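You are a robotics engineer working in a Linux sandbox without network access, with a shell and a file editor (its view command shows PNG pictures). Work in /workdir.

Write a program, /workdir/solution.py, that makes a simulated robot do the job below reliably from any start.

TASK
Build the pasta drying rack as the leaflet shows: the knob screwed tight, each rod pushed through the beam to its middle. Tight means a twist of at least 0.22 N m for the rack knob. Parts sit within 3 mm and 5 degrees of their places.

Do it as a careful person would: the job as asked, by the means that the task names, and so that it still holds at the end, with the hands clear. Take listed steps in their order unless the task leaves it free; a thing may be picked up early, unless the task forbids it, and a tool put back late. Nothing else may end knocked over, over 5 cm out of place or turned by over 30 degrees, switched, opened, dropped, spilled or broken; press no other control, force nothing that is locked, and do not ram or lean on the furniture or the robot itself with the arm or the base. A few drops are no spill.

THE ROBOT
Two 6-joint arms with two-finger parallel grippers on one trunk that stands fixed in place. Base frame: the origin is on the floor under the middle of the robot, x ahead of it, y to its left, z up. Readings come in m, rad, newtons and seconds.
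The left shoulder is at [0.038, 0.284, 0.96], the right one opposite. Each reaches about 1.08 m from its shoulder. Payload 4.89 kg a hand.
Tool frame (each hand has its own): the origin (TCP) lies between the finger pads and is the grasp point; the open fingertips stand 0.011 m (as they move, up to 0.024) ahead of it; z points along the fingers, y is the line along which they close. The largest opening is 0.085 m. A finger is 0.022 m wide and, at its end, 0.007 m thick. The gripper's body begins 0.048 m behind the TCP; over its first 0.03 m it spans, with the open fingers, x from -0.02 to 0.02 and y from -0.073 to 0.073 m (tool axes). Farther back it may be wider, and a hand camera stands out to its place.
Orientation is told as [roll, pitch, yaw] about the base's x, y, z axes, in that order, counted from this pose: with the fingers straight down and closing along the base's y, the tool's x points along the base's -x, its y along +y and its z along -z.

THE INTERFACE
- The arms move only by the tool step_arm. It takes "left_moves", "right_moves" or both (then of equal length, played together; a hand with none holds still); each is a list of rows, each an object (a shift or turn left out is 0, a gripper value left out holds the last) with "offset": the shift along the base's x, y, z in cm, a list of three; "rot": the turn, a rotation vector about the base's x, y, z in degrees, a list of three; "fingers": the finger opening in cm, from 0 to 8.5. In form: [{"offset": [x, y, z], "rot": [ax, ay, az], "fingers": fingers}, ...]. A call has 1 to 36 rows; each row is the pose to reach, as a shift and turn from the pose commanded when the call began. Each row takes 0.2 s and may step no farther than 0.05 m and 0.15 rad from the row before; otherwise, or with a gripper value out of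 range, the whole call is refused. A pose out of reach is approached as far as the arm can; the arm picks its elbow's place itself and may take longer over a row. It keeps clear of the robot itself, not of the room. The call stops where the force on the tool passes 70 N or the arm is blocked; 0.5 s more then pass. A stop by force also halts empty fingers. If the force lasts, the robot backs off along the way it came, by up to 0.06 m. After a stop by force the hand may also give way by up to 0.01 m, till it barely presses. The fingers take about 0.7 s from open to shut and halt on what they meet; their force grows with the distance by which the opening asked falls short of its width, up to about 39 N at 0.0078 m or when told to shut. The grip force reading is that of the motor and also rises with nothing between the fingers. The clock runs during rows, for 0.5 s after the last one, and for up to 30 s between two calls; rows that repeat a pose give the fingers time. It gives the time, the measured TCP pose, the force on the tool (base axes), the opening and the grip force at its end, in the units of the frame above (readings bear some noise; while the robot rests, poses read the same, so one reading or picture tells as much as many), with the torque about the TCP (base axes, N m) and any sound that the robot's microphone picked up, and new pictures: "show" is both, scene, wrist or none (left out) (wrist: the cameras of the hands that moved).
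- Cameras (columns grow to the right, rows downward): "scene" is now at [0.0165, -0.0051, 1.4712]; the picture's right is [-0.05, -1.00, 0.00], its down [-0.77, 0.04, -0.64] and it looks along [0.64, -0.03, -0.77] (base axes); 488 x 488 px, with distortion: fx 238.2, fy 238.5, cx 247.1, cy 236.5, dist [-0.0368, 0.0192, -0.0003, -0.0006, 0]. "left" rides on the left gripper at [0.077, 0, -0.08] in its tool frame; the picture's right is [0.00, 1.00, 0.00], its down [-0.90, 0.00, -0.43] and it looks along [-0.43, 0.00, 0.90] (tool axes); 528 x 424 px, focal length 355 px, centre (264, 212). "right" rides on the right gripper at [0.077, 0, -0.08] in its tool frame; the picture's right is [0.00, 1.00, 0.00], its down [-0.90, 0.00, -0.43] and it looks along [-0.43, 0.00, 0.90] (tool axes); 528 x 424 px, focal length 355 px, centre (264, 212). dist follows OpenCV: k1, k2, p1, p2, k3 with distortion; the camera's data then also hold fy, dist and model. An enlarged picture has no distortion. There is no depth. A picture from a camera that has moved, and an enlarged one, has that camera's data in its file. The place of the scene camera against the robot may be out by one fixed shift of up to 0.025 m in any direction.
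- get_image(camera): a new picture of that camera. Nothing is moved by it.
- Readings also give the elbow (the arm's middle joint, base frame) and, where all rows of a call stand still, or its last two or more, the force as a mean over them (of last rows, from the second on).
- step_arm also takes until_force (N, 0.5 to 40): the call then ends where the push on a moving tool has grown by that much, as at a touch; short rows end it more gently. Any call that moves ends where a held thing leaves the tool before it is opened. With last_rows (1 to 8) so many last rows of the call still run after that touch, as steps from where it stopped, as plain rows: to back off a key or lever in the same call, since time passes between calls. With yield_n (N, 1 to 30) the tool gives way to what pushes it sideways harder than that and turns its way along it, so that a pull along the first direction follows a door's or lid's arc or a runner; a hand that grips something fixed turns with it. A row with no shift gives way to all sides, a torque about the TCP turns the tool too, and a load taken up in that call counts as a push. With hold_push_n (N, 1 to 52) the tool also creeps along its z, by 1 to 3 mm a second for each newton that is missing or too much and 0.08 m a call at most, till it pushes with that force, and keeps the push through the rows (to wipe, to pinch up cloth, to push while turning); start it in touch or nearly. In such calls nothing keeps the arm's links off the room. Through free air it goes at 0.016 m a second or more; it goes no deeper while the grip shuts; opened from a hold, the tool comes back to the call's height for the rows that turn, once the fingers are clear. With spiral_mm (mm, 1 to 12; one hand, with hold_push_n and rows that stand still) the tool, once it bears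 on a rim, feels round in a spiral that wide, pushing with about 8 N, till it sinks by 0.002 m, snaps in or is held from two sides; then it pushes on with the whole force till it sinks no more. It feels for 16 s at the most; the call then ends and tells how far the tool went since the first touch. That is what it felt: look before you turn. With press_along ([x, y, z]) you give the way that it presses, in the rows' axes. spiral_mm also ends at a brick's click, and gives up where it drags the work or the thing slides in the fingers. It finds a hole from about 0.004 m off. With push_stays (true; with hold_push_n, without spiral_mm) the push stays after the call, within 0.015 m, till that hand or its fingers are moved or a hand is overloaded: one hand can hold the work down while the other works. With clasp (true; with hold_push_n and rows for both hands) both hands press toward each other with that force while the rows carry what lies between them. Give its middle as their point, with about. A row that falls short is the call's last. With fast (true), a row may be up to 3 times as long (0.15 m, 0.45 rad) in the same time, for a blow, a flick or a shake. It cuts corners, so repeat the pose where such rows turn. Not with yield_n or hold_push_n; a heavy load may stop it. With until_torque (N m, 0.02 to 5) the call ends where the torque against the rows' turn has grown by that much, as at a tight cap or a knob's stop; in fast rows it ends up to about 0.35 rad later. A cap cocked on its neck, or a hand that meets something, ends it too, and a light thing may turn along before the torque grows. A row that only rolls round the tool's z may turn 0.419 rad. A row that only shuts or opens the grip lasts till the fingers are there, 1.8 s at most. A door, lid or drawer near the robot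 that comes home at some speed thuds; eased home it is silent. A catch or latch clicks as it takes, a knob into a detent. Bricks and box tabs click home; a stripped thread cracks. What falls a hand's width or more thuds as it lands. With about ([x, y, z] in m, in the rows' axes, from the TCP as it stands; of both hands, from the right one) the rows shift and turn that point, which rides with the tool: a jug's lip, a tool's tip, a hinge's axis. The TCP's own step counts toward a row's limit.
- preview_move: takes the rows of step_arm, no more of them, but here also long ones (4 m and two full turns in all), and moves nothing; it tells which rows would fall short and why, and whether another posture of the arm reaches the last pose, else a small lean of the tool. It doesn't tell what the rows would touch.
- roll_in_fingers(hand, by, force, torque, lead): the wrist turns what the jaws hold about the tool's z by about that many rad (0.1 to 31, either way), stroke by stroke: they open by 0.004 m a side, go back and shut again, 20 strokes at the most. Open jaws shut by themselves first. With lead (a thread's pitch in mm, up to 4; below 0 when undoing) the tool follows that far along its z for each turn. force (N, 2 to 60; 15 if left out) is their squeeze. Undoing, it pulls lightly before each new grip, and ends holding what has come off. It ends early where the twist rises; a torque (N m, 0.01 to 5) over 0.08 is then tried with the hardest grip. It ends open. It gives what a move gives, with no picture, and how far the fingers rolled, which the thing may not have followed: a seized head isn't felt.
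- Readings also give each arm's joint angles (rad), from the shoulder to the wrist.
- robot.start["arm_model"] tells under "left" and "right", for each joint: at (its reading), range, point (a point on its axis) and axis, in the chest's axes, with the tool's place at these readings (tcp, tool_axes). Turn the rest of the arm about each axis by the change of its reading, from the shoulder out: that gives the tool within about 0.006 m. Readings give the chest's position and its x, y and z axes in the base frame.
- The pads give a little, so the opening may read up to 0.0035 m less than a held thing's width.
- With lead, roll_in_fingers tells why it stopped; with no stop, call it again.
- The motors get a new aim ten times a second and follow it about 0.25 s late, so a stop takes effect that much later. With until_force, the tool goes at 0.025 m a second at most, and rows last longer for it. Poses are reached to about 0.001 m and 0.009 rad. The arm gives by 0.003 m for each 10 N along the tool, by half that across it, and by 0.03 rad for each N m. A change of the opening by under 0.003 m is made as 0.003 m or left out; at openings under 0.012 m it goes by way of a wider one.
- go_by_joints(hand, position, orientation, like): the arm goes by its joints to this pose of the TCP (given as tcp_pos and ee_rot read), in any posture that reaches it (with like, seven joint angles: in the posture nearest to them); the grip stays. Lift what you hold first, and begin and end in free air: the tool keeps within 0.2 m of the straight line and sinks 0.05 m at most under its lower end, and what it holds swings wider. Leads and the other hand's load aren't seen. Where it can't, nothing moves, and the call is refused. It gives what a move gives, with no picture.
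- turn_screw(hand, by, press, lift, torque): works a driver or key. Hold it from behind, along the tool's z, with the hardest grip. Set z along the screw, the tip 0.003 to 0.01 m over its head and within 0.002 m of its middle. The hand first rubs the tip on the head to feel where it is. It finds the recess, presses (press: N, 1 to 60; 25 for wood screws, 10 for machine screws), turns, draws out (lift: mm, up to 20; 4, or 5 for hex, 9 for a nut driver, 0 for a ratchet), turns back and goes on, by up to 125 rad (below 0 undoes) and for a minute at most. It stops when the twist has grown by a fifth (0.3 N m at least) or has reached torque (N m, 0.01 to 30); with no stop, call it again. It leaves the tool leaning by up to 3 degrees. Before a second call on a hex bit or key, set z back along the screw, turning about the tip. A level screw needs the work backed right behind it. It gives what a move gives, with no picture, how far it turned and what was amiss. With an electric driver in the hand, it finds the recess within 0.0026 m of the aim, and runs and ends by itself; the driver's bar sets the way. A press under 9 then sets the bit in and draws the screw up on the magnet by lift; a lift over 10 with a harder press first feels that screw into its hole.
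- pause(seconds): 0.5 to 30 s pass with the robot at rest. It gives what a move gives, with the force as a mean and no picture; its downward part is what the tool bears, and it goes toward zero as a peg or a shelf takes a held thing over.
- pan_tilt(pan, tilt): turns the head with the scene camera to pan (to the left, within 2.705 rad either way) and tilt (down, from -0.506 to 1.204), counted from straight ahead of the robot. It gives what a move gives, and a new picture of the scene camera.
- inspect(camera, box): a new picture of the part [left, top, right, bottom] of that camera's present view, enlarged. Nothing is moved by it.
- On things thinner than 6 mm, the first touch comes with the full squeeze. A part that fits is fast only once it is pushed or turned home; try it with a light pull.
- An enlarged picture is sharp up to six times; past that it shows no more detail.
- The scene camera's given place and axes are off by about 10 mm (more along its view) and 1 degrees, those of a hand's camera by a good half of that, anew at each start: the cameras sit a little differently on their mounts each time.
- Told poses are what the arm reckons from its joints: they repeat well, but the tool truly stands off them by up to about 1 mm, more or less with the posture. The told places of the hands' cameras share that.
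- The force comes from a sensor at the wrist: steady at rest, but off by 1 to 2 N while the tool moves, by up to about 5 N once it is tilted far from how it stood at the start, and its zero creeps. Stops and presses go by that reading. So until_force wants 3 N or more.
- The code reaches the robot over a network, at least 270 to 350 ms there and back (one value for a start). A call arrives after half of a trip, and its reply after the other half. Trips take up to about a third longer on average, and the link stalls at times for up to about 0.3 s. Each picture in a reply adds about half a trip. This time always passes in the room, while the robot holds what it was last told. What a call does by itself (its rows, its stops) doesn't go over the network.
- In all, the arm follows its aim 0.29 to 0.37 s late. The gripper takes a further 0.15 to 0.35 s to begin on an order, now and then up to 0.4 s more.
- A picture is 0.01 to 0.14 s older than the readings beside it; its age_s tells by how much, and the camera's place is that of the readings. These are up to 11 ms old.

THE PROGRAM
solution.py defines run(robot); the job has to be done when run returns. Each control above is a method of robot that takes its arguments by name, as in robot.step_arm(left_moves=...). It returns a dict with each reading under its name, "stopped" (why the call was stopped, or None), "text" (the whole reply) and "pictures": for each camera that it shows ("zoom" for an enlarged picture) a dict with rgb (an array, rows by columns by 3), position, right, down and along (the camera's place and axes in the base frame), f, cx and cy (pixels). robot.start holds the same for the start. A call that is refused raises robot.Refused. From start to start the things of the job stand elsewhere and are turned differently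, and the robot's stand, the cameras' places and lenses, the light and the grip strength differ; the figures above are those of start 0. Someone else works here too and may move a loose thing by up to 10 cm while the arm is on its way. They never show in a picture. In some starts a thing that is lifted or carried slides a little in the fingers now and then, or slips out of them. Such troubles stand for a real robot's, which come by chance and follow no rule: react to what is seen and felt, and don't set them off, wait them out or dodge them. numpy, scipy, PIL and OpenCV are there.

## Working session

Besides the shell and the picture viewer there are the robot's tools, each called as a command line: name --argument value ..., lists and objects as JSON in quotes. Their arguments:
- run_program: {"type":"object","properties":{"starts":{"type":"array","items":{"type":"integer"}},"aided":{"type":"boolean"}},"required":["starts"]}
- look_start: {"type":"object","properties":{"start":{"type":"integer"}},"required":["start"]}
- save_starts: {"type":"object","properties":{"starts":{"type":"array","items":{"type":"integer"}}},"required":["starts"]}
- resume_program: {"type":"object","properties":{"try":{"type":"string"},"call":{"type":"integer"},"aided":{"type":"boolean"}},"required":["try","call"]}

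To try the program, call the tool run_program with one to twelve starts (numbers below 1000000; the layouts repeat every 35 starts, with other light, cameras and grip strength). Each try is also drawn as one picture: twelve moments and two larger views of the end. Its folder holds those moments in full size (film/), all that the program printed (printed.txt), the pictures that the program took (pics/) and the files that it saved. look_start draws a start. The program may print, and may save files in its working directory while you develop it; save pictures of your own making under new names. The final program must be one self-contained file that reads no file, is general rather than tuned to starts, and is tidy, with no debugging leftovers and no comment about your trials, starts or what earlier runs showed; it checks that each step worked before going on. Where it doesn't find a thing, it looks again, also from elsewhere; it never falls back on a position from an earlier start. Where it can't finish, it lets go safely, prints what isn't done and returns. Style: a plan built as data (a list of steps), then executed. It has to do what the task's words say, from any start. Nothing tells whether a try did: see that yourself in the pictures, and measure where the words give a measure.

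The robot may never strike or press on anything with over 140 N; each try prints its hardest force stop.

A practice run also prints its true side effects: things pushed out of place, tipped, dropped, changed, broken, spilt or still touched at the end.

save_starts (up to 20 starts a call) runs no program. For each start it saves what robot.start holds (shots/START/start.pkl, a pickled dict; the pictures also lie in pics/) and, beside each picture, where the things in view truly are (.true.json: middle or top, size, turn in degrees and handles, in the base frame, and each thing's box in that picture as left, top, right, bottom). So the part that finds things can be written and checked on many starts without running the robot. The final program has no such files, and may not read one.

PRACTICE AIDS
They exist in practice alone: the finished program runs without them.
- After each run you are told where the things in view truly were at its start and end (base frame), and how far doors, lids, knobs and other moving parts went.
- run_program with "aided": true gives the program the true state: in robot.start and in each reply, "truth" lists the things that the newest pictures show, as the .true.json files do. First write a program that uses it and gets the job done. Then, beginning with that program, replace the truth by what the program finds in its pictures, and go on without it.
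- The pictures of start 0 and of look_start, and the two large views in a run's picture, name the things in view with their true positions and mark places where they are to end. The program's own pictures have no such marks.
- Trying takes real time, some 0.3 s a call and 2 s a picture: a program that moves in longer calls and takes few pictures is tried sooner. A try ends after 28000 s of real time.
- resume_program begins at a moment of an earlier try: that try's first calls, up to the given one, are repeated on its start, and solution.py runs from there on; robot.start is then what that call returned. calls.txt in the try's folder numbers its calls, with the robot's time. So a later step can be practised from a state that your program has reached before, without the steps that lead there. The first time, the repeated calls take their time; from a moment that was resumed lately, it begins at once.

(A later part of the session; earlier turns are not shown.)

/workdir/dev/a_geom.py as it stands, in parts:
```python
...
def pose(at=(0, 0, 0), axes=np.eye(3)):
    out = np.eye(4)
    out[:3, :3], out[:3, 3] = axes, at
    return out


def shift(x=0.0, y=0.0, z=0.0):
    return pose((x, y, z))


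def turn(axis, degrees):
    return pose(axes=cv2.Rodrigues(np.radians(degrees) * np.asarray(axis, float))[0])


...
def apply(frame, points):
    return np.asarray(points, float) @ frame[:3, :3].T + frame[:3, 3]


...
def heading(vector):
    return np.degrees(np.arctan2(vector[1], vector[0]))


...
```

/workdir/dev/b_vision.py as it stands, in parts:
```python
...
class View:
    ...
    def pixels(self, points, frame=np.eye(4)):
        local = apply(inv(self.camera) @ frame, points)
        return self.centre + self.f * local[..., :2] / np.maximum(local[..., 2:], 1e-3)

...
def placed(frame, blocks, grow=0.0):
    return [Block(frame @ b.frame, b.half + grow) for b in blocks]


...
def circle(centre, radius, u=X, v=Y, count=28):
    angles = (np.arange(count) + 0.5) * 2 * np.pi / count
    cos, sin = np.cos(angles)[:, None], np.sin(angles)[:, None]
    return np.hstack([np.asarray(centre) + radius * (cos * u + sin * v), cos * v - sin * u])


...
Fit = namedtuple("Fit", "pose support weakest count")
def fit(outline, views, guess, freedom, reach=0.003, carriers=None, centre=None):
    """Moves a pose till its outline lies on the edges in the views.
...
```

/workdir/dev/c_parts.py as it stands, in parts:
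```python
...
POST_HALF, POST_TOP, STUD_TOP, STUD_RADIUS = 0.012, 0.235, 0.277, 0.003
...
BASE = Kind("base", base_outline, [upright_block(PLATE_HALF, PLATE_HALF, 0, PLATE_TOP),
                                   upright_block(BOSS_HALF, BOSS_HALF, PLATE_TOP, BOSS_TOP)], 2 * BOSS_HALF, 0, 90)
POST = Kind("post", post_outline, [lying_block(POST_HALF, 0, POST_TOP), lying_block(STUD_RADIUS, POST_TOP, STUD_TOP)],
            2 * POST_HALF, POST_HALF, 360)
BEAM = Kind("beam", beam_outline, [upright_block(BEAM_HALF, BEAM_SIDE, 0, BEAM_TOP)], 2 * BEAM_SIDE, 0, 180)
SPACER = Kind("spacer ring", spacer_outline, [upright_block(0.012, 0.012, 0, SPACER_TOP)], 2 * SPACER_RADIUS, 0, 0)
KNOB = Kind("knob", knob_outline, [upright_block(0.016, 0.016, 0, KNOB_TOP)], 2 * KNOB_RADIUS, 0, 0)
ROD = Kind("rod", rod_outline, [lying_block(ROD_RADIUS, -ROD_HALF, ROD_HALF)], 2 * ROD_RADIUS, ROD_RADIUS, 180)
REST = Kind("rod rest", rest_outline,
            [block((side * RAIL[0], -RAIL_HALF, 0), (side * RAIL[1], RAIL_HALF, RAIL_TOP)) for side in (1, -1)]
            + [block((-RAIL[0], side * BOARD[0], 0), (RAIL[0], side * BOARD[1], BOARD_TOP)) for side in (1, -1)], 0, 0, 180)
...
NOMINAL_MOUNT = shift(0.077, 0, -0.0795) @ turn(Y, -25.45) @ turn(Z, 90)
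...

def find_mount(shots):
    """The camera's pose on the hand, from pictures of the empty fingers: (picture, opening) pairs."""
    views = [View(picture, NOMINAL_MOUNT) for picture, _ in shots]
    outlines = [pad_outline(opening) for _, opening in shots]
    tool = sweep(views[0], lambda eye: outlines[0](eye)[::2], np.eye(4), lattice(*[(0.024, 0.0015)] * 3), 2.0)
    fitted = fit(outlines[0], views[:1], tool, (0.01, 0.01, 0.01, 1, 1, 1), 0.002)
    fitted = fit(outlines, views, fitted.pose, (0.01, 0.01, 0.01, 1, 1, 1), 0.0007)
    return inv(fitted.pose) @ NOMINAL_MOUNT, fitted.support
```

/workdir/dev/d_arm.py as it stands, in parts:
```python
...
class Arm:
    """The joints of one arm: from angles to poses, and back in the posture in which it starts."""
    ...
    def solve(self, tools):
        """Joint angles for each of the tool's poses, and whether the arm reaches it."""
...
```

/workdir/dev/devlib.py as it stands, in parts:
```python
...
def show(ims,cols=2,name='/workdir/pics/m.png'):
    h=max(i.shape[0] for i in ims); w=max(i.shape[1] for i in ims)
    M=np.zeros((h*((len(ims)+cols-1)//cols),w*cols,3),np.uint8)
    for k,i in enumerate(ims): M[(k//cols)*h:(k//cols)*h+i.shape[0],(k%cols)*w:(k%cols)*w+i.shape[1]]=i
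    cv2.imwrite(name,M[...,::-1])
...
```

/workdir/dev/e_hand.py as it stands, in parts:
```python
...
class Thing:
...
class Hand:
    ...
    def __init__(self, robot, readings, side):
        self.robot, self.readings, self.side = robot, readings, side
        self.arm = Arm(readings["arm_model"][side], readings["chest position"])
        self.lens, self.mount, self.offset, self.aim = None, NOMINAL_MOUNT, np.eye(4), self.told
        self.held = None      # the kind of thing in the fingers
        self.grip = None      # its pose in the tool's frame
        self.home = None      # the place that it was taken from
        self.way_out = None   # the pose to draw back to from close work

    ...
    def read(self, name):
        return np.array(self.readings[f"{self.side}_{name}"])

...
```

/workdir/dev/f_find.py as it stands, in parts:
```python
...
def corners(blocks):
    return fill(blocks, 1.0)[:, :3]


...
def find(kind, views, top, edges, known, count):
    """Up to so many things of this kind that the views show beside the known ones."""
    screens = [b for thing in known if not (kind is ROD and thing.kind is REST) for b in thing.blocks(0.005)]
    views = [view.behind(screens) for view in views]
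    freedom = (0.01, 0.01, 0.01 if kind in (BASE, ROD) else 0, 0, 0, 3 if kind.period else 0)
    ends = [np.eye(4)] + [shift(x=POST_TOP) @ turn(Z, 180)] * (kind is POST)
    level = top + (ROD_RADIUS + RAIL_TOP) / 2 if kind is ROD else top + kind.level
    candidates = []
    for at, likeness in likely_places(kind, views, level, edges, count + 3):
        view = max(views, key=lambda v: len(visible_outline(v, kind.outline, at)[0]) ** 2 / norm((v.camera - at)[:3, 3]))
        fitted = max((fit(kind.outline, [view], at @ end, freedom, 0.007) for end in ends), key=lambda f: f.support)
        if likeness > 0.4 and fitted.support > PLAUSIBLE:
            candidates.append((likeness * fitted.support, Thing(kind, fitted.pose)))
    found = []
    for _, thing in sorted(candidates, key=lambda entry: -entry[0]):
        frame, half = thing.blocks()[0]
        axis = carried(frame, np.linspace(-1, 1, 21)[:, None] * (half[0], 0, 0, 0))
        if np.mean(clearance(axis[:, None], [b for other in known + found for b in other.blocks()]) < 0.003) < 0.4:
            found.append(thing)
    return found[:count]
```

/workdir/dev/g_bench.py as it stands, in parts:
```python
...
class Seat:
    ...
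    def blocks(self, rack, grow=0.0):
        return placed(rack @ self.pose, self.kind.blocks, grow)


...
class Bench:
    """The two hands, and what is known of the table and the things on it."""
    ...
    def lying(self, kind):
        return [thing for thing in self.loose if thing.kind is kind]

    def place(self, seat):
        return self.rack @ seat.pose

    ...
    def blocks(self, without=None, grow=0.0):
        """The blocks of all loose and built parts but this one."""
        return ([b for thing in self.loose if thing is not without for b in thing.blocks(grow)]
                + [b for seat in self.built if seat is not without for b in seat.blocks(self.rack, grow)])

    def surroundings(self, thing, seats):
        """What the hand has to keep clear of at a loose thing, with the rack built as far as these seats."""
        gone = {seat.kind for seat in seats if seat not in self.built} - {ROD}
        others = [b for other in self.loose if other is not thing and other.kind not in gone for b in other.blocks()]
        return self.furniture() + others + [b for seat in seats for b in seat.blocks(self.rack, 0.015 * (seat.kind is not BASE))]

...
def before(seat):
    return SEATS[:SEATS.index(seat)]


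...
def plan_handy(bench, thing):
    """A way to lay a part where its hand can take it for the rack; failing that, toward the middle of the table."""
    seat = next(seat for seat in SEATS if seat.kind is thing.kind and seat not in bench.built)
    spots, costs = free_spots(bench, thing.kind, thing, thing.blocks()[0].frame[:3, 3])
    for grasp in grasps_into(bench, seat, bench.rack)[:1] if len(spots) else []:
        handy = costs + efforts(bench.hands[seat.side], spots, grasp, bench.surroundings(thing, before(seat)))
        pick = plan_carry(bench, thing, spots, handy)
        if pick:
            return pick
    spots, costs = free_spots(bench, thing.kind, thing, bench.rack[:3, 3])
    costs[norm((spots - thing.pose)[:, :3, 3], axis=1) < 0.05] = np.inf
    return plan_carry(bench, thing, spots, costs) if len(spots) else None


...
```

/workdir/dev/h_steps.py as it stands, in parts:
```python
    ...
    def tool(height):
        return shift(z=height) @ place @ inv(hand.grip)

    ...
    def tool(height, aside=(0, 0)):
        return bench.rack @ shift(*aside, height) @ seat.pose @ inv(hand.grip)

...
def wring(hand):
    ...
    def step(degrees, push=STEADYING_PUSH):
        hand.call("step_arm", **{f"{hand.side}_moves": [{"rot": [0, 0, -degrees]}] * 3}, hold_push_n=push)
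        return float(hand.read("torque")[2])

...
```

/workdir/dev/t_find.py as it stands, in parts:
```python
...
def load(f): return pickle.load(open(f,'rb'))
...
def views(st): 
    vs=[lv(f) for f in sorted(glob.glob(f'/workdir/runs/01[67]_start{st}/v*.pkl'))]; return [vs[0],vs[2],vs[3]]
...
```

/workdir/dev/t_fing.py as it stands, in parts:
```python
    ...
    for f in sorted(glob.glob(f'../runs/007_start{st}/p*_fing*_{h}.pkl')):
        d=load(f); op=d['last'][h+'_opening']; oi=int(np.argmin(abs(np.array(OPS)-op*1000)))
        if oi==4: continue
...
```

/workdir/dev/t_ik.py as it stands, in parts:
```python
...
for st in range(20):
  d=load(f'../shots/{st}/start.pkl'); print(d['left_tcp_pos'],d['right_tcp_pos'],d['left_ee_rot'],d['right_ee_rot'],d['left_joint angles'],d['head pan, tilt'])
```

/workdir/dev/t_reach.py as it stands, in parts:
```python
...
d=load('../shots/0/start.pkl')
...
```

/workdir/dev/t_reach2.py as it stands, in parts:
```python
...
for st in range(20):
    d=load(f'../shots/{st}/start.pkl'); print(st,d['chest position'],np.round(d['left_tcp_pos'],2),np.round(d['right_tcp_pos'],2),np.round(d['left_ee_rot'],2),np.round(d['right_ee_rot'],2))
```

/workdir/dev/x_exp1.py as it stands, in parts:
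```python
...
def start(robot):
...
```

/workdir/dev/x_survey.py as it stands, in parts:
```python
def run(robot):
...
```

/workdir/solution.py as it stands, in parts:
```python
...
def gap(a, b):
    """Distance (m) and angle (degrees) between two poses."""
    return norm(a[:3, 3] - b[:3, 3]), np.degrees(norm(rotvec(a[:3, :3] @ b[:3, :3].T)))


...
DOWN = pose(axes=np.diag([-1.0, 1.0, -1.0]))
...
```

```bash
def thread(bench, seat):
    """Aims the held rod at its hole and pushes it through to its middle."""
    def tool(along, up=0.0):
        return bench.place(seat) @ shift(along, 0, up) @ inv(hand.grip)

    hand, touch = bench.hands[seat.side], -ROD_HALF - BEAM_SIDE
    for _ in range(4):
        bench.go(seat.side, tool(*ROD_WAY[0]))
        above = hand.look()
        regard(hand, above)
        find_beam(bench, above.behind(hand.load(above.tool, 0.001)))
        hand.glide(tool(*ROD_WAY[1]))
        hand.way_out = tool(ROD_WAY[2][0])
        hand.glide(tool(*ROD_WAY[2]))
        hand.glide(tool(*ROD_WAY[3]), rest=2)
        near = hand.look(placed(bench.place(seat), [block((-0.04, -0.015, -0.015), (0, 0.015, 0.015))]))
        if hand.regard(above, near):
            find_beam(bench, near.behind(hand.load(near.tool, 0.0005)), (0.002, 0, 0.002, 0, 0, 0), 0.002)
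            hand.glide(tool(touch - 0.01))
            hand.settle(tool(touch - 0.004), apply(hand.grip, ROD_HALF * X))
            free = hand.steady_force()
            if not hand.straight(tool(touch + 0.006), 0.003, until_force=3) and norm(hand.steady_force() - free) < 0.8:
                hand.straight(tool(0), 0.004, rest=2, until_force=4)
                if gap(hand.tool, tool(0))[0] < 0.008:
                    return
        hand.glide(hand.way_out, 0.008)
    raise Trouble("the rod doesn't go into its hole")


def rod_offsets(bench, seats, lookout):
    """How far each of these rods stands off its middle."""
    view = bench.go("right", lookout @ TO_BUILD[ROD][0].tool, OPEN).look()
    find_beam(bench, view)
    offsets = []
    for seat in seats:
        fitted = track(ROD.outline, [view.behind(bench.blocks(seat))], bench.place(seat), (0.01, 0.0003, 0.0003, 0, 0.3, 0.5),
                       0.003, lattice((0.06, 0.002)))
        if fitted.support < PLAUSIBLE:
            bench.built.remove(seat)
            raise Trouble("a rod isn't in its hole")
        offsets.append((inv(bench.place(seat)) @ fitted.pose)[0, 3])
    return offsets


def centre(bench, seat, offset):
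    """Slides a rod in its hole by what it is off its middle."""
    grasp, place = TO_BUILD[ROD][0], bench.place(seat) @ shift(x=min(offset, 0))
    hand = bench.go(seat.side, place @ grasp.tool @ shift(z=-HOVER), grasp.opening)
    close_on(hand, ROD, place, grasp)
    hand.held = None
    hand.straight(place @ shift(x=-offset) @ inv(hand.grip), 0.002, rest=2, until_force=4)
    hand.let_go(grasp.opening)


# ---------------------------------------------------------------- the steps
# Each returns True once it has found its work done; else it is called again.

CLUTTER = 0.05   # the height of loose things, for as long as their places aren't known
LOOKOUTS = [[("right", (0.76, -0.33, 1.14), 0, 0), ("left", (0.76, 0.33, 1.14), 0, 0), ("left", (0.72, 0.03, 1.14), 0, 0)],
            [("left", (0.6, 0.3, 1.14), -20, 0), ("left", (0.85, 0.35, 1.1), -40, -10),
             ("right", (0.6, -0.25, 1.14), 20, 0), ("right", (0.85, -0.2, 1.12), 40, -10)]]
OFF_MIDDLE = 0.0015


def free_hands(bench):
    """Draws back from close work and lays down what is still held."""
    for side, hand in bench.hands.items():
        way_out, hand.way_out = hand.way_out, None
        if hand.held:
            hand.set_fingers(0)
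            hand.check_load()
        if way_out is not None:
            hand.straight(way_out, 0.008)
        if hand.held:
            place, hand.home = hand.home, None
            grasp = Grasp(inv(hand.grip), min(OPEN, hand.held.width + 0.014), 0)
            if place is None:
                spots, costs = free_spots(bench, hand.held, None, hand.tool[:3, 3])
                place = plan_put(hand, grasp, spots, costs, bench.surroundings(None, bench.built))[1]
            if place is None:
                raise Trouble(f"there is no place to lay the {hand.held.name} down")
            put(bench, side, place, grasp.opening)
    return True


def calibrate(bench, side):
    y = np.sign(PARKS[side][1, 3])
    places = [hand_pose((0.7, 0.5 * y, 0.9), 0, 20), hand_pose((0.65, 0.25 * y, 0.9), 0, 20), hand_pose((0.45, 0.4 * y, 1.0), 0, 20)]
    if not any(bench.go(side, tool, unknown=CLUTTER).calibrate() for tool in places):
        raise Trouble(f"the {side} camera doesn't make out its fingers")
    return True


def survey(bench):
    if POST_SEAT not in bench.built:
        bench.built = []
    views = []
    for lookouts in LOOKOUTS:
        views += [bench.go(side, hand_pose(*view), OPEN, CLUTTER).look() for side, *view in lookouts]
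        missing = bench.take_stock(views)
        if not missing:
            return True
    raise Trouble(f"not to be found: {', '.join(missing)}")


def gauge(bench):
    (base,) = bench.lying(BASE)
    pick = cheapest(plan_take(bench, side, base, grasp, bench.surroundings(base, [])) for side in PARKS for grasp in TO_CARRY[BASE])
    if not pick:
        raise Trouble("neither hand reaches the base")
    locate(bench, bench.go(pick.side, base.pose @ pick.spin @ pick.grasp.tool @ shift(z=-HOVER), OPEN), base, 0.005)
    change, bench.top = base.pose[2, 3] - bench.top, base.pose[2, 3]
    for thing in bench.loose:
        if thing is not base:
            thing.pose = shift(z=change) @ thing.pose
    return True


def choose_site(bench):
    """Where the left hand reaches the top of the rack and the right one its holes: where the base is, if that will do."""
    def workable(site):
        return all(grasps_into(bench, seat, site @ inv(BASE_SEAT.pose)) for seat in SEATS[1:])

    if bench.built:
        return True
    (base,) = bench.lying(BASE)
    grid = lattice((0.09, 0.015), (0.15, 0.015), None, None, None, (30, 10))
    costs = norm(grid[:, :3, 3], axis=1) / 0.05 + np.abs(grid[:, 1, 0]) * 3
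    sites = shift(0.76, 0.06, bench.top) @ grid[np.argsort(costs)] @ turn(Z, -45)
    footprints = carried(sites, fill(BASE.blocks, 0.03))
    fixed = [b for thing in bench.lying(REST) + bench.lying(ROD) for b in thing.blocks()]
    sites = sites[(bench.inside(footprints) > 0) & (clearance(footprints, fixed) > 0.03)]
    here = [site for site in base.pose @ spins(BASE)[0] if abs(wrap(heading(site[:, 0]) + 45)) < 35 and workable(site)]
    site = next(iter(here), None) if here else next((s for s in sites if workable(shift(x=0.01) @ s) and workable(s)), None)
    if site is None:
        raise Trouble("there is no site for the rack within reach")
    bench.rack = site @ inv(BASE_SEAT.pose)
    return True


def on_site(bench):
    return bench.built or gap(bench.rack_on(bench.lying(BASE)[0].pose), bench.rack)[0] < 0.008


def clear_site(bench):
    in_the_way = [thing for thing in bench.loose if thing.kind not in (BASE, REST)
                  and clearance(fill(thing.blocks()), BASE_SEAT.blocks(bench.rack)) < 0.02]
    if on_site(bench) or not in_the_way:
        return True
    rehouse(bench, in_the_way)
    return False


def place_base(bench):
    if bench.built:
        return True
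    if not on_site(bench):
        (base,) = bench.lying(BASE)
        pick = plan_carry(bench, base, bench.place(BASE_SEAT) @ spins(BASE)[0], np.zeros(4))
        if not pick:
            spots, costs = free_spots(bench, BASE, base, bench.rack[:3, 3])
            pick = plan_carry(bench, base, spots, costs) if len(spots) else None
        if not pick:
            raise Trouble("neither hand can move the base")
        carry(bench, pick)
        locate(bench, bench.hands[pick.side], bench.lying(BASE)[0])
        return False
    (base,) = bench.lying(BASE)
    bench.loose.remove(base)
    bench.rack, bench.built = bench.rack_on(base.pose), [BASE_SEAT]
    return True


def lay_out(bench):
    """Lays the parts for the post and its top where the left hand can take them beside the growing rack."""
    awkward = [thing for seat in before(ROD_SEATS[0]) if seat not in bench.built and not plan_fetch(bench, seat)
               for thing in bench.lying(seat.kind)]
    pick = next(filter(None, (plan_rehouse(bench, thing) for thing in awkward)), None)
    if pick:
        carry(bench, pick)
    return not pick


def mount(bench, seat):
    grasp, hand = fetch(bench, seat), bench.hands[seat.side]
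    if not grasp:
        return False
    lower(bench, seat)
    bench.built.append(seat)
    if seat is not KNOB_SEAT:
        hand.let_go(grasp.opening + 0.008)
    elif gap(hand.tool, bench.place(seat) @ grasp.tool)[1] < 2:
        run_down(hand)
    else:
        hand.let_go(grasp.opening)
    return True


def tighten(bench, seat):
    grasp = TO_BUILD[KNOB][0]
    over = shift(z=0.035) @ bench.place(seat) @ grasp.tool
    hand = bench.go(seat.side, over @ shift(y=SIDE_STEP), OPEN)
    knob = pose(sight(bench, hand, over, KNOB.outline, bench.place(seat))[:3, 3], bench.place(seat)[:3, :3])
    hand.glide(over)
    close_on(hand, KNOB, knob, grasp)
    if knob[2, 3] > bench.place(seat)[2, 3] + 0.0025:
        run_down(hand)
        return False
    hand.held = None
    tight = wring(hand)
    hand.let_go(grasp.opening)
    return tight


def push_rod(bench, seat):
    if seat not in bench.built:
        grasp = fetch(bench, seat)
        if not grasp:
            return False
        thread(bench, seat)
        bench.built.append(seat)
        bench.hands[seat.side].let_go(grasp.opening)
    (offset,) = rod_offsets(bench, [seat], bench.place(seat) @ shift(ROD_WAY[0][0], 0, ROD_WAY[0][1]))
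    if abs(offset) > OFF_MIDDLE:
        centre(bench, seat, offset)
    return abs(offset) <= OFF_MIDDLE


def check_rods(bench):
    doubtful = [seat for seat in ROD_SEATS if seat not in bench.built]
    if not doubtful:
        offsets = rod_offsets(bench, ROD_SEATS, bench.rack @ turn(Z, 90) @ shift(-0.06, 0, 0.16))
        doubtful = [seat for seat, offset in zip(ROD_SEATS, offsets) if abs(offset) > OFF_MIDDLE + 0.0005]
    return all([push_rod(bench, seat) for seat in doubtful])


def park(bench):
    for side in PARKS:
        bench.park(side)
    return True


# ---------------------------------------------------------------- the plan

Step = namedtuple("Step", "title action arguments renewed", defaults=((), False))   # renewed: done anew after any trouble

PLAN = [
    Step("free the hands", free_hands, renewed=True),
    Step("find how the left camera sits", calibrate, ["left"]),
    Step("find how the right camera sits", calibrate, ["right"]),
    Step("find the parts", survey, renewed=True),
    Step("measure the table's height", gauge),
    Step("choose a site for the rack", choose_site, renewed=True),
    Step("clear the site", clear_site, renewed=True),
    Step("set the base on the site", place_base, renewed=True),
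    Step("lay the parts ready", lay_out, renewed=True),
    Step("stand the post in the socket", mount, [POST_SEAT]),
    Step("lay the beam on the post", mount, [BEAM_SEAT]),
    Step("put the spacer ring on the stud", mount, [SPACER_SEAT]),
    Step("screw the knob on", mount, [KNOB_SEAT]),
    Step("tighten the knob", tighten, [KNOB_SEAT]),
    *[Step(f"push the {which} {pair} rod to its middle", push_rod, [seat])
      for (pair, which), seat in zip(product(("inner", "middle", "outer"), ("first", "second")), ROD_SEATS)],
    Step("check all rods", check_rods),
    Step("take the hands away", park),
]
ROUNDS, PATIENCE = 8, 12   # calls of one step; troubles in all


def attempt(robot, bench, step):
    try:
        if any(step.action(bench, *step.arguments) for _ in range(ROUNDS)):
            return True
        print(f"{step.title}: it doesn't come right")
    except (Trouble, robot.Refused) as trouble:
        print(f"{step.title}: {trouble}")
    return False


def run(robot):
    bench, todo, troubles = Bench(robot), list(PLAN), 0
    while todo and troubles < PATIENCE:
        if attempt(robot, bench, todo[0]):
            todo.pop(0)
        else:
            troubles += 1
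            todo = [step for step in PLAN if step in todo or step.renewed]
    if not todo:
        print("The rack is built.")
        return
    for step in (PLAN[0], PLAN[-1]):
        any(attempt(robot, bench, step) for _ in range(3))
    print("Not done:", "; ".join(step.title for step in todo if not step.renewed))
E
cat > t_find.py <<'E'
import sys,time,glob,json,pickle
G={}; exec(''.join(open(f'/workdir/dev/{f}.py').read() for f in 'a_geom b_vision c_parts d_arm e_hand f_find g_bench h_steps'.split()),G); globals().update(G)
np.set_printoptions(precision=4,suppress=True,linewidth=170)
def load(f): return pickle.load(open(f,'rb'))
def lv(f):
    d=load(f); v=View(d,d['camera'],d['tool'],placed(d['tool'],finger_screens(d['opening']))); v.d=d; return v
def views(st): 
    vs=[lv(f) for f in sorted(glob.glob(f'/workdir/runs/01[67]_start{st}/v*.pkl'))]; return [vs[0],vs[2],vs[3]]
NAMES={BASE.name:'pasta rack base',POST.name:'rack post',BEAM.name:'rack beam',SPACER.name:'spacer ring',KNOB.name:'rack knob',ROD.name:'drying rod',REST.name:'rod rest'}
def truth(st,vs):
    T=json.load(open(f'/workdir/shots/{st}/pics/000_scene.true.json'))['things']
    have={t['name'] for t in T}
    return T+[t for n,t in vs[-1].d['truth'].items() if n not in have]
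def err(kind,P,T):
    c=apply(P,[STUD_TOP/2,0,0]) if kind is POST else P[:3,3]
    ts=[t for t in T if t['name']==NAMES[kind.name]]
    if not ts: return '?'
    t=min(ts,key=lambda t:norm(c[:2]-t['centre'][:2]))
    yaw=t['yaw']+(90 if t['tilt']==90 else 0)
    return '%.0f/%.0f'%(1000*norm(c[:2]-t['centre'][:2]),wrap(heading(P[:3,0])-yaw,kind.period) if kind.period else 0)
class R: pass
if __name__=='__main__':
  _find=G['find']; Z_=[]
  def find(kind,views,top,*a):
    out=_find(kind,views,top,*a)
    if kind is ROD: Z_[:]=[round(1000*(t.pose[2,3]-top)) for t in out]
    return out
  G['find']=find
  for st in map(int,sys.argv[1:]):
    vs=views(st); T=truth(st,vs); t0=time.time()
    r=R(); r.start=load(f'../shots/{st}/start.pkl'); b=Bench(r)
    miss=b.take_stock(vs)
    print(st,miss,'top %.4f'%b.top,' '.join('%s %s'%(t.kind.name[:4],err(t.kind,t.pose,T)) for t in b.loose),Z_,'%.0fs'%(time.time()-t0),flush=True)
    pickle.dump(dict(top=b.top,edges=b.edges,back=b.back,loose=[(t.kind.name,t.pose) for t in b.loose]),open(f'/workdir/dev/lay/{st}.pkl','wb'))
E
mkdir -p lay; export OMP_NUM_THREADS=1 OPENBLAS_NUM_THREADS=1; python t_find.py 0 1 2 3 4 5 6 7 8 9 > /tmp/a.txt 2>&1 & python t_find.py 10 11 12 13 14 15 16 17 18 19 > /tmp/b.txt 2>&1; wait; cat /tmp/a.txt /tmp/b.txt
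```

```text
0 [] top 0.7387 base 0/0 rod  4/-0 beam 1/-0 post 1/0 rod 2/-0 rod 2/-0 rod 2/-0 rod 3/-0 rod 3/-0 rod 2/-0 knob 1/0 spac 1/0 [16, 16, 16, 16, 16, 16] 3s
1 [] top 0.7385 base 1/0 rod  4/-0 beam 2/-0 post 2/0 rod 1/-0 rod 1/-0 rod 1/-0 rod 1/-0 rod 1/-0 rod 0/-0 knob 1/0 spac 1/0 [17, 17, 18, 17, 17, 17] 3s
2 [] top 0.7378 base 2/0 rod  2/-0 beam 1/0 post 2/-0 rod 1/-0 rod 1/-0 rod 1/-0 rod 1/-0 rod 1/-0 rod 1/-0 knob 2/0 spac 2/0 [18, 18, 17, 18, 17, 17] 3s
3 [] top 0.7374 base 3/-0 rod  4/-0 beam 3/0 post 2/-0 rod 1/-1 rod 1/-0 rod 1/-0 rod 1/-0 rod 2/-0 rod 2/-0 knob 3/0 spac 2/0 [17, 18, 17, 17, 17, 17] 3s
4 [] top 0.7372 base 1/-0 rod  4/0 beam 4/0 post 41/-180 rod 1/0 rod 2/0 rod 2/0 rod 1/0 rod 1/0 rod 1/0 knob 3/0 spac 1/0 [18, 18, 18, 18, 17, 18] 3s
5 [] top 0.7371 base 3/-0 rod  5/0 beam 3/0 post 2/-0 rod 2/0 rod 2/0 rod 3/0 rod 3/0 rod 2/0 rod 2/0 knob 5/0 spac 3/0 [17, 17, 18, 18, 17, 18] 3s
6 [] top 0.7385 base 1/-0 rod  5/-1 beam 0/0 post 1/-0 rod 1/-0 rod 1/-1 rod 0/-1 rod 0/-1 rod 1/-1 rod 1/-1 knob 1/0 spac 2/0 [16, 16, 16, 16, 16, 17] 3s
7 [] top 0.7392 base 1/-0 rod  3/0 beam 1/1 post 1/0 rod 1/0 rod 0/0 rod 0/0 rod 1/0 rod 1/0 rod 0/0 knob 1/0 spac 2/0 [16, 16, 17, 16, 15, 16] 3s
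8 [] top 0.7385 base 2/0 rod  1/0 beam 1/-0 post 2/-0 rod 1/0 rod 1/0 rod 1/0 rod 1/0 rod 2/0 rod 0/0 knob 2/0 spac 2/0 [17, 18, 17, 18, 17, 17] 3s
9 [] top 0.7386 base 1/0 rod  3/-0 beam 2/-0 post 1/0 rod 2/-0 rod 3/-0 rod 2/-0 rod 3/-0 rod 2/-0 rod 2/-0 knob 2/0 spac 2/0 [17, 16, 16, 16, 16, 16] 3s
10 [] top 0.7405 base 3/0 rod  3/-0 beam 3/0 post 3/-0 rod 1/-0 rod 1/-0 rod 1/-0 rod 1/-0 rod 1/-0 rod 1/-0 knob 3/0 spac 3/0 [15, 15, 13, 14, 13, 14] 3s
11 [] top 0.7394 base 1/0 rod  4/0 beam 1/-0 post 1/0 rod 1/0 rod 1/0 rod 1/0 rod 1/0 rod 1/0 rod 1/0 knob 1/0 spac 1/0 [16, 16, 15, 16, 16, 16] 3s
12 [] top 0.7372 base 3/0 rod  4/0 beam 3/0 post 4/0 rod 2/0 rod 1/0 rod 2/0 rod 2/0 rod 2/0 rod 1/0 knob 4/0 spac 3/0 [18, 18, 18, 18, 19, 18] 3s
13 [] top 0.7392 base 2/0 rod  2/-0 beam 1/-0 post 1/0 rod 2/-0 rod 2/-0 rod 1/-0 rod 1/-0 rod 2/-0 rod 1/-0 knob 1/0 spac 2/0 [16, 16, 16, 17, 15, 16] 3s
14 [] top 0.7384 base 4/-0 rod  5/0 beam 3/0 post 3/0 rod 3/0 rod 3/0 rod 3/0 rod 3/0 rod 3/0 rod 3/0 knob 4/0 spac 4/0 [15, 15, 16, 16, 16, 15] 3s
15 [] top 0.7392 base 2/0 rod  5/1 beam 1/-0 post 1/0 rod 2/1 rod 2/1 rod 1/0 rod 2/0 rod 2/1 rod 2/0 knob 1/0 spac 1/0 [15, 14, 14, 15, 15, 14] 3s
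16 [] top 0.7385 base 1/0 rod  4/0 beam 0/-0 post 2/0 rod 1/0 rod 2/0 rod 2/0 rod 2/0 rod 1/0 rod 1/0 knob 2/0 spac 2/0 [17, 16, 17, 17, 17, 16] 3s
17 [] top 0.7399 base 1/-1 rod  4/-0 beam 1/0 post 1/-0 rod 1/-0 rod 1/-0 rod 0/-0 rod 1/-0 rod 1/-0 rod 1/-0 knob 1/0 spac 1/0 [15, 15, 15, 14, 15, 17] 3s
18 [] top 0.7388 base 2/-0 rod  4/0 beam 4/0 post 47/-180 rod 1/0 rod 1/0 rod 2/0 rod 1/0 rod 1/0 rod 1/0 knob 4/0 spac 4/0 [17, 16, 16, 15, 16, 17] 3s
19 [] top 0.7382 base 1/-0 rod  3/0 beam 1/-0 post 2/-0 rod 0/-0 rod 1/0 rod 0/0 rod 2/0 rod 1/0 rod 2/0 knob 3/0 spac 3/0 [17, 17, 17, 17, 17, 17] 3s
```

```bash
cd /workdir/dev; cat > t_f4.py <<'E'
from t_find import *
import devlib
ims=[]
for st in (4,18,10,14):
    vs=views(st); d=load(f'lay/{st}.pkl'); P=[p for n,p in d['loose'] if n=='post'][0]
    for k,v in enumerate(vs[1:]):
        out=[]
        for e in (np.eye(4),shift(x=POST_TOP)@turn(Z,180)):
            f=fit(POST.outline,[v],P@e,(0.01,0.01,0,0,0,3),0.007); out.append('%.2f %.2f %d'%f[1:])
        print(st,k,out)
        img=cv2.resize(v.rgb.astype(np.uint8),None,fx=2,fy=2,interpolation=cv2.INTER_CUBIC)
        c=(v.pixels(apply(P,[0.12,0,0]))*2).astype(int); x0=int(np.clip(c[0]-100,0,856)); 
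        ims.append(img[150:750,x0:x0+200])
devlib.show(ims,8)
E
python t_f4.py
```

```text
4 0 ['0.98 0.98 327', '0.96 0.96 428']
4 1 ['0.71 0.64 366', '0.98 0.98 358']
18 0 ['0.98 0.98 332', '0.98 0.98 433']
18 1 ['0.72 0.66 402', '0.99 0.98 390']
10 0 ['0.89 0.81 521', '0.75 0.69 531']
10 1 ['0.95 0.80 518', '0.76 0.71 531']
14 0 ['0.94 0.93 501', '0.72 0.66 507']
14 1 ['0.93 0.89 517', '0.76 0.72 531']
```

View /workdir/pics/m.png

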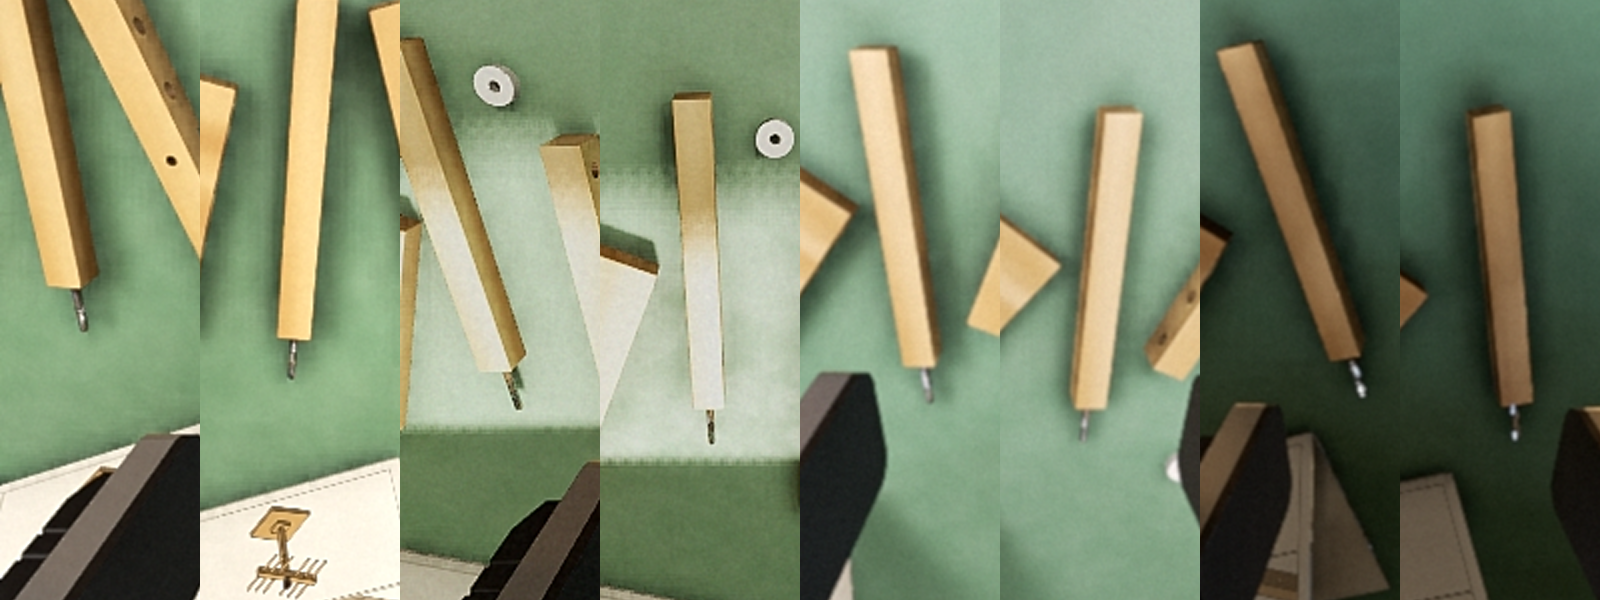

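```bash
cd /workdir/dev; python - <<'E'
def sub(f, a, b):
    s = open(f).read(); assert s.count(a) == 1, (f, a, s.count(a)); open(f, 'w').write(s.replace(a, b))
sub('f_find.py', '''        fitted = max((fit(kind.outline, [view], at @ end, freedom, 0.007) for end in ends), key=lambda f: f.support)
''', '''        fitted = max((fit(kind.outline, [view], at @ end, freedom, 0.007) for end in ends),
                     key=lambda f: (f.support - 0.5) * f.count)
''')
E
export OMP_NUM_THREADS=1 OPENBLAS_NUM_THREADS=1; python t_find.py 4 18 | cut -c1-100
cat > dry.py <<'E'
"""Runs the program against a perfect kinematic robot without pictures, on the surveyed layouts."""
import sys,os,pickle,time,traceback
G={}; exec(compile(''.join(open(f'/workdir/dev/{f}.py').read() for f in 'a_geom b_vision c_parts d_arm e_hand f_find g_bench h_steps'.split()),'sol','exec'),G); globals().update(G)
np.set_printoptions(precision=3,suppress=True,linewidth=170)
KINDS={k.name:k for k in (BASE,REST,BEAM,POST,ROD,KNOB,SPACER)}
class Fake:
    class Refused(Exception): pass
    def __init__(s,rd):
        s.start=rd; s.rd=dict(rd); s.arm={h:Arm(rd['arm_model'][h],rd['chest position']) for h in('left','right')}
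        s.T={h:pose(rd[h+'_tcp_pos'],Rotation.from_euler('xyz',rd[h+'_ee_rot']).as_matrix())@DOWN for h in s.arm}
        s.t=0; s.pics=0; s.width=0; s.tq=0; s.notes=[]; s.floor=None; s.least=9
    def reply(s,**k):
        for h,T in s.T.items():
            s.rd[h+'_tcp_pos']=T[:3,3].tolist(); s.rd[h+'_ee_rot']=Rotation.from_matrix((T@DOWN)[:3,:3]).as_euler('xyz').tolist()
            s.rd[h+'_joint angles']=np.insert(s.arm[h].solve([T])[0][0],2,0).tolist(); s.rd[h+'_torque']=[0,0,s.tq]; s.rd[h+'_mean force']=[0,0,0]
        s.t+=0.85
        return {**s.rd,'stopped':None,'text':'',**k}
    def step_arm(s,**kw):
        for h in s.T:
            T0=s.T[h]; assert len(kw.get(h+'_moves',[]))<=36
            for r in kw.get(h+'_moves',[]):
                T=pose(T0[:3,3]+np.array(r.get('offset',[0,0,0]))/100,cv2.Rodrigues(np.radians(r.get('rot',[0.,0,0])))[0]@T0[:3,:3])
                d,a=gap(T,s.T[h]); assert d<0.05 and a<8.59,(d,a)
                s.t+=max(0.2,d/0.025 if 'until_force' in kw else 0)
                if 'hold_push_n' in kw: s.tq+=a*0.01
                q,ok=s.arm[h].solve([T])
                if not ok[0]: s.notes.append(f'OUT OF REACH {h} {T[:3,3]} {q}')
                s.least=min(s.least,q[0,2])
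                s.T[h]=T
                if 'fingers' in r: s.rd[h+'_opening']=r['fingers']/100 or s.width
        return s.reply()
    def pause(s,**kw): return s.reply()
    def roll_in_fingers(s,**kw): s.t+=160; return s.reply(stopped='twist')
    def pic(s,h):
        C=s.T[h]@NOMINAL_MOUNT; s.pics+=1; s.t+=0.5
        return dict(rgb=np.zeros((424,528,3),np.uint8),f=355,cx=264,cy=212,position=C[:3,3],right=C[:3,0],down=C[:3,1],along=C[:3,2])
    def get_image(s,camera): return dict(pictures={camera:s.pic(camera)},text='',stopped=None)
    def inspect(s,camera,box): return dict(pictures={'zoom':s.pic(camera)},text='',stopped=None)
G['track']=lambda o,v,guess,*a:Fit(guess,1.0,1.0,100)
G['find_mount']=lambda shots:(NOMINAL_MOUNT,1.0)
_close,_carry=close_on,carry
def P(T): return '(%.2f %.2f %d)'%(T[0,3],T[1,3],heading(T[:,0]))
def dry(st,lay=None,verbose=False):
    lay=lay or pickle.load(open(f'/workdir/dev/lay/{st}.pkl','rb'))
    r=Fake(pickle.load(open(f'/workdir/shots/{st}/start.pkl','rb'))); B=[]; snaps=[]
    def stock(b,views):
        if b.edges is None:
            B.append(b); b.top,b.edges,b.back=lay['top'],lay['edges'],lay['back']; b.loose=[Thing(KINDS[n],p) for n,p in lay['loose']]
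            snaps.append([(t.kind.name,t.pose) for t in b.loose])
        elif b.rack is not None and not b.built and not b.lying(BASE): b.loose.append(Thing(BASE,b.place(BASE_SEAT)))
        return []
    Bench.take_stock=stock
    def close(hand,kind,place,grasp):
        r.width=kind.width; r.tq=0; _close(hand,kind,place,grasp)
        tilt=np.degrees(np.arccos(-hand.tool[2,2]))
        if kind is ROD: r.notes.append('r%d%s'%(tilt,'' if grasp.opening>0.025 else '!%d'%(1000*grasp.opening)))
        elif grasp.opening<FINGERS[kind][0][1]: r.notes.append('tight')
        if kind is POST and abs(tilt-45)<1 and B[0].built and len(snaps)==1: snaps.append([(t.kind.name,t.pose) for t in B[0].loose]+[('base',B[0].place(BASE_SEAT))])
    def car(b,p):
        r.notes.append('%s:%s%d>%s'%(p.thing.kind.name[:4],p.side[0],np.degrees(np.arccos(-p.grasp.tool[2,2])),P(p.goal))); _carry(b,p)
    G['close_on'],G['carry']=close,car
    out=[]; G['print']=lambda *a:out.append(' '.join(map(str,a)))
    t0=time.process_time(); run(r)
    print(st,'t%d pics%d cpu%d elbow%.2f'%(r.t,r.pics,time.process_time()-t0,r.least),'site',P(B[0].rack) if B[0].rack is not None else None,*r.notes[:16],*[o for o in out[:3] if 'is built' not in o],flush=True)
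    pickle.dump((snaps,lay['edges']),open(f'/tmp/snap{st}.pkl','wb'))
    return not out[:-1] and 'is built' in out[-1]
if __name__=='__main__':
    for st in map(int,sys.argv[1:]): dry(st)
E
timeout 500 python dry.py 0 1 2 > /tmp/a.txt 2>&1 & timeout 500 python dry.py 3 4 5 > /tmp/b.txt 2>&1; wait; cat /tmp/a.txt /tmp/b.txt
```

```text
4 [] top 0.7372 base 1/-0 rod  4/0 beam 4/0 post 4/0 rod 1/0 rod 2/0 rod 2/0 rod 1/0 rod 1/0 rod 1/0
18 [] top 0.7388 base 2/-0 rod  4/0 beam 4/0 post 5/0 rod 1/0 rod 1/0 rod 2/0 rod 1/0 rod 1/0 rod 1/
/workdir/dev/dry.py:55: RuntimeWarning: invalid value encountered in arccos
  tilt=np.degrees(np.arccos(-hand.tool[2,2]))
0 t751 pics67 cpu4 elbow0.61 site (0.76 0.06 -45) beam:l0>(0.80 0.30 0) post:l0>(0.99 0.36 150) knob:l0>(0.74 0.39 0) base:l0>(0.76 0.06 -45) r25 r25 r25 r24 r25 r26
1 t798 pics69 cpu5 elbow0.34 site (0.81 0.10 -55) beam:l0>(0.86 0.33 0) post:l0>(0.71 -0.30 89) knob:l0>(0.86 0.42 0) spac:l0>(0.77 0.42 0) base:r14>(0.81 0.10 35) r25 r25 r25 r25 r25 r24
2 t809 pics67 cpu5 elbow0.38 site (0.82 0.14 -45) beam:l0>(0.86 0.36 0) post:l0>(0.97 0.42 165) knob:l0>(0.74 -0.03 -29) base:r27>(0.82 0.14 45) r25 r24 r25 r25 r25 r25
/workdir/dev/dry.py:55: RuntimeWarning: invalid value encountered in arccos
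  tilt=np.degrees(np.arccos(-hand.tool[2,2]))
3 t776 pics65 cpu6 elbow0.60 site (0.76 0.06 -45) post:l0>(0.97 0.13 135) knob:l0>(0.71 0.27 0) base:r0>(0.76 0.06 45) r24 r24 r24 r24 r25 r26
4 t796 pics69 cpu6 elbow0.57 site (0.76 0.06 -45) beam:l0>(0.83 0.33 0) post:l0>(0.68 0.42 0) spac:l0>(0.83 0.24 0) base:r0>(0.76 0.06 45) post:l14>(0.90 -0.06 -150) r25 r25 r24 r25 r24 r24
5 t766 pics65 cpu6 elbow0.61 site (0.76 0.06 -45) post:l0>(0.66 0.34 45) knob:l0>(0.68 -0.15 -29) base:r14>(0.76 0.06 45) r25 r24 r24 r24 r24 r24
```

```bash
cd /workdir/dev; python - <<'E'
def sub(f, a, b):
    s = open(f).read(); assert s.count(a) == 1, (f, a, s.count(a)); open(f, 'w').write(s.replace(a, b))
sub('g_bench.py','def surroundings(self, thing, seats):','def surroundings(self, thing, seats, berth=0.015):')
sub('g_bench.py','seat.blocks(self.rack, 0.015 * (seat.kind is not BASE))]','seat.blocks(self.rack, berth * (seat.kind is not BASE))]')
sub('g_bench.py','spots, grasp, bench.surroundings(thing, before(seat)))\n        pick','spots, grasp, bench.surroundings(thing, before(seat), 0.05))\n        pick')
sub('dry.py','tilt=np.degrees(np.arccos(-hand.tool[2,2]))','tilt=np.degrees(np.arccos(min(1,-hand.tool[2,2])))+0.3')
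E
cat > t_snap.py <<'E'
import sys
from dry import *
ims=[]
for st in map(int,sys.argv[1:]):
    snaps,edges=pickle.load(open(f'/tmp/snap{st}.pkl','rb'))
    im=np.full((230,400,3),255,np.uint8)
    def Q(p): return (int(190-p[1]*300),int(220-(p[0]-0.5)*300))
    g=GRID[::2,::2].reshape(-1,2)
    for p in g[np.max(g@edges[:,:2].T+edges[:,2],1)<0]: cv2.circle(im,Q(p),1,(225,255,225),-1)
    for k,s in enumerate(snaps):
        for n,T in s:
            for b in placed(T,KINDS[n].blocks):
                pts=cv2.convexHull(np.array([Q(p) for p in corners([b])],np.int32))
                cv2.polylines(im,[pts],True,{'knob':(0,50,120),'spacer ring':(255,0,0),'post':(0,0,255),'beam':(0,160,0)}.get(n,(0,0,0)) if k else (190,190,190))
    cv2.putText(im,str(st),(5,25),0,0.8,(0,0,0),2); ims.append(im)
while len(ims)%4: ims.append(ims[0]*0)
cv2.imwrite('/workdir/pics/m.png',np.vstack([np.hstack(ims[k:k+4]) for k in range(0,len(ims),4)]))
E
export OMP_NUM_THREADS=1 OPENBLAS_NUM_THREADS=1; timeout 500 python dry.py 0 1 2 3 4 5 6 7 8 9 > /tmp/a.txt 2>&1 & timeout 500 python dry.py 10 11 12 13 14 15 16 17 18 19 > /tmp/b.txt 2>&1; wait; cat /tmp/a.txt /tmp/b.txt; python t_snap.py $(seq 0 19)
```

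```text
0 t751 pics67 cpu5 elbow0.61 site (0.76 0.06 -45) beam:l0>(0.80 0.30 0) post:l0>(0.99 0.36 150) knob:l0>(0.74 0.39 0) base:l0>(0.76 0.06 -45) r25 r25 r25 r25 r25 r27
1 t798 pics69 cpu6 elbow0.34 site (0.81 0.10 -55) beam:l0>(0.86 0.33 0) post:l0>(0.71 -0.30 89) knob:l0>(0.86 0.42 0) spac:l0>(0.77 0.42 0) base:r14>(0.81 0.10 35) r25 r25 r25 r25 r25 r25
2 t806 pics67 cpu5 elbow0.38 site (0.82 0.14 -45) beam:l0>(0.86 0.36 0) post:l0>(0.97 0.42 165) knob:l0>(0.95 0.30 0) base:r27>(0.82 0.14 45) r25 r25 r25 r25 r25 r25
3 t775 pics65 cpu6 elbow0.60 site (0.76 0.06 -45) post:l0>(0.97 0.13 135) knob:l0>(0.71 0.30 0) base:r0>(0.76 0.06 45) r25 r25 r25 r25 r25 r27
4 t799 pics69 cpu5 elbow0.59 site (0.76 0.06 -45) beam:l0>(0.83 0.33 0) post:l0>(0.68 0.42 0) spac:l0>(0.86 0.27 -29) base:r0>(0.76 0.06 45) post:l0>(0.97 0.07 135) r25 r25 r25 r25 r25 r25
5 t762 pics65 cpu6 elbow0.61 site (0.76 0.06 -45) post:l0>(0.66 0.34 45) knob:l0>(0.80 0.33 0) base:r14>(0.76 0.06 45) r25 r25 r25 r25 r25 r25
6 t761 pics65 cpu5 elbow0.53 site (0.76 0.06 -45) beam:l0>(0.80 0.42 15) post:l0>(0.97 0.07 135) base:r0>(0.76 0.06 45) r25 r25 r25 r25 r27 r38
7 t447 pics57 cpu18 elbow0.38 site (0.81 0.10 -55) post:l14>(0.71 0.26 59) knob:l0>(0.92 0.33 0) spac:l0>(0.92 0.42 0) base:r14>(0.81 0.10 35) lay the beam on the post: neither hand can move the beam lay the beam on the post: neither hand can move the beam lay the beam on the post: neither hand can move the beam
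8 t803 pics67 cpu6 elbow0.54 site (0.76 0.06 -45) beam:l0>(0.80 0.27 15) post:l0>(0.96 0.39 150) base:r0>(0.76 0.06 45) spac:l27>(0.92 0.21 0) r25 r25 r25 r25 r25 r25
9 t723 pics65 cpu6 elbow0.61 site (0.76 0.06 -45) beam:l0>(0.83 0.24 -15) post:l0>(0.74 0.52 -59) base:l0>(0.76 0.06 -45) r25 r25 r25 r25 r25 r25
10 t770 pics67 cpu7 elbow0.33 site (0.81 0.10 -55) beam:l0>(0.86 0.33 0) post:l0>(0.96 0.42 150) tight base:r14>(0.81 0.10 35) spac:l27>(0.92 0.54 29) r25 r25 r25 r25 r25 r25
11 t711 pics65 cpu5 elbow0.45 site (0.76 0.06 -45) post:l0>(0.83 0.56 -75) base:l0>(0.76 0.06 -45) spac:l27>(0.68 0.33 0) r25 r25 r25 r25 r25 r27
12 t770 pics65 cpu7 elbow0.61 site (0.76 0.06 -45) beam:l0>(0.80 0.30 -29) post:l0>(0.99 0.39 150) base:r14>(0.76 0.06 45) r25 r25 r25 r25 r25 r27
13 t766 pics65 cpu5 elbow0.36 site (0.76 0.06 -45) post:l0>(0.71 0.29 59) base:r0>(0.76 0.06 45) knob:l0>(0.68 0.42 0) r25 r25 r25 r25 r25 r25
14 t729 pics65 cpu5 elbow0.61 site (0.76 0.06 -45) post:l0>(1.00 0.16 135) knob:l0>(0.92 0.39 0) base:l14>(0.76 0.06 -45) r25 r25 r25 r25 r25 r25
15 t739 pics63 cpu5 elbow0.41 site (0.76 0.06 -45) post:l0>(0.68 0.29 59) base:r0>(0.76 0.06 45) r25 r25 r25 r25 r25 r27
16 t757 pics67 cpu7 elbow0.32 site (0.82 0.15 -45) beam:l0>(0.86 0.36 -15) post:l0>(0.96 0.42 150) knob:l0>(0.74 -0.12 -29) base:l0>(0.82 0.15 -45) r25 r25 r25 r25 r25 r38
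17 t719 pics65 cpu6 elbow0.55 site (0.76 0.06 -45) beam:l0>(0.80 0.27 0) post:l0>(0.69 0.62 -45) base:l14>(0.76 0.06 -45) r25 r25 r25 r25 r25 r25
18 t811 pics69 cpu5 elbow0.33 site (0.81 0.10 -55) beam:l14>(0.86 0.36 0) post:r0>(0.71 -0.30 89) tight spac:l0>(0.77 0.42 0) base:r14>(0.81 0.10 35) knob:l14>(0.95 0.27 0) r25 r25 r25 r25 r25 r25
19 t778 pics65 cpu6 elbow0.54 site (0.76 0.06 -45) beam:l0>(0.83 0.39 0) post:l0>(0.95 0.07 105) base:r0>(0.76 0.06 45) r25 r25 r25 r25 r25 r25
```

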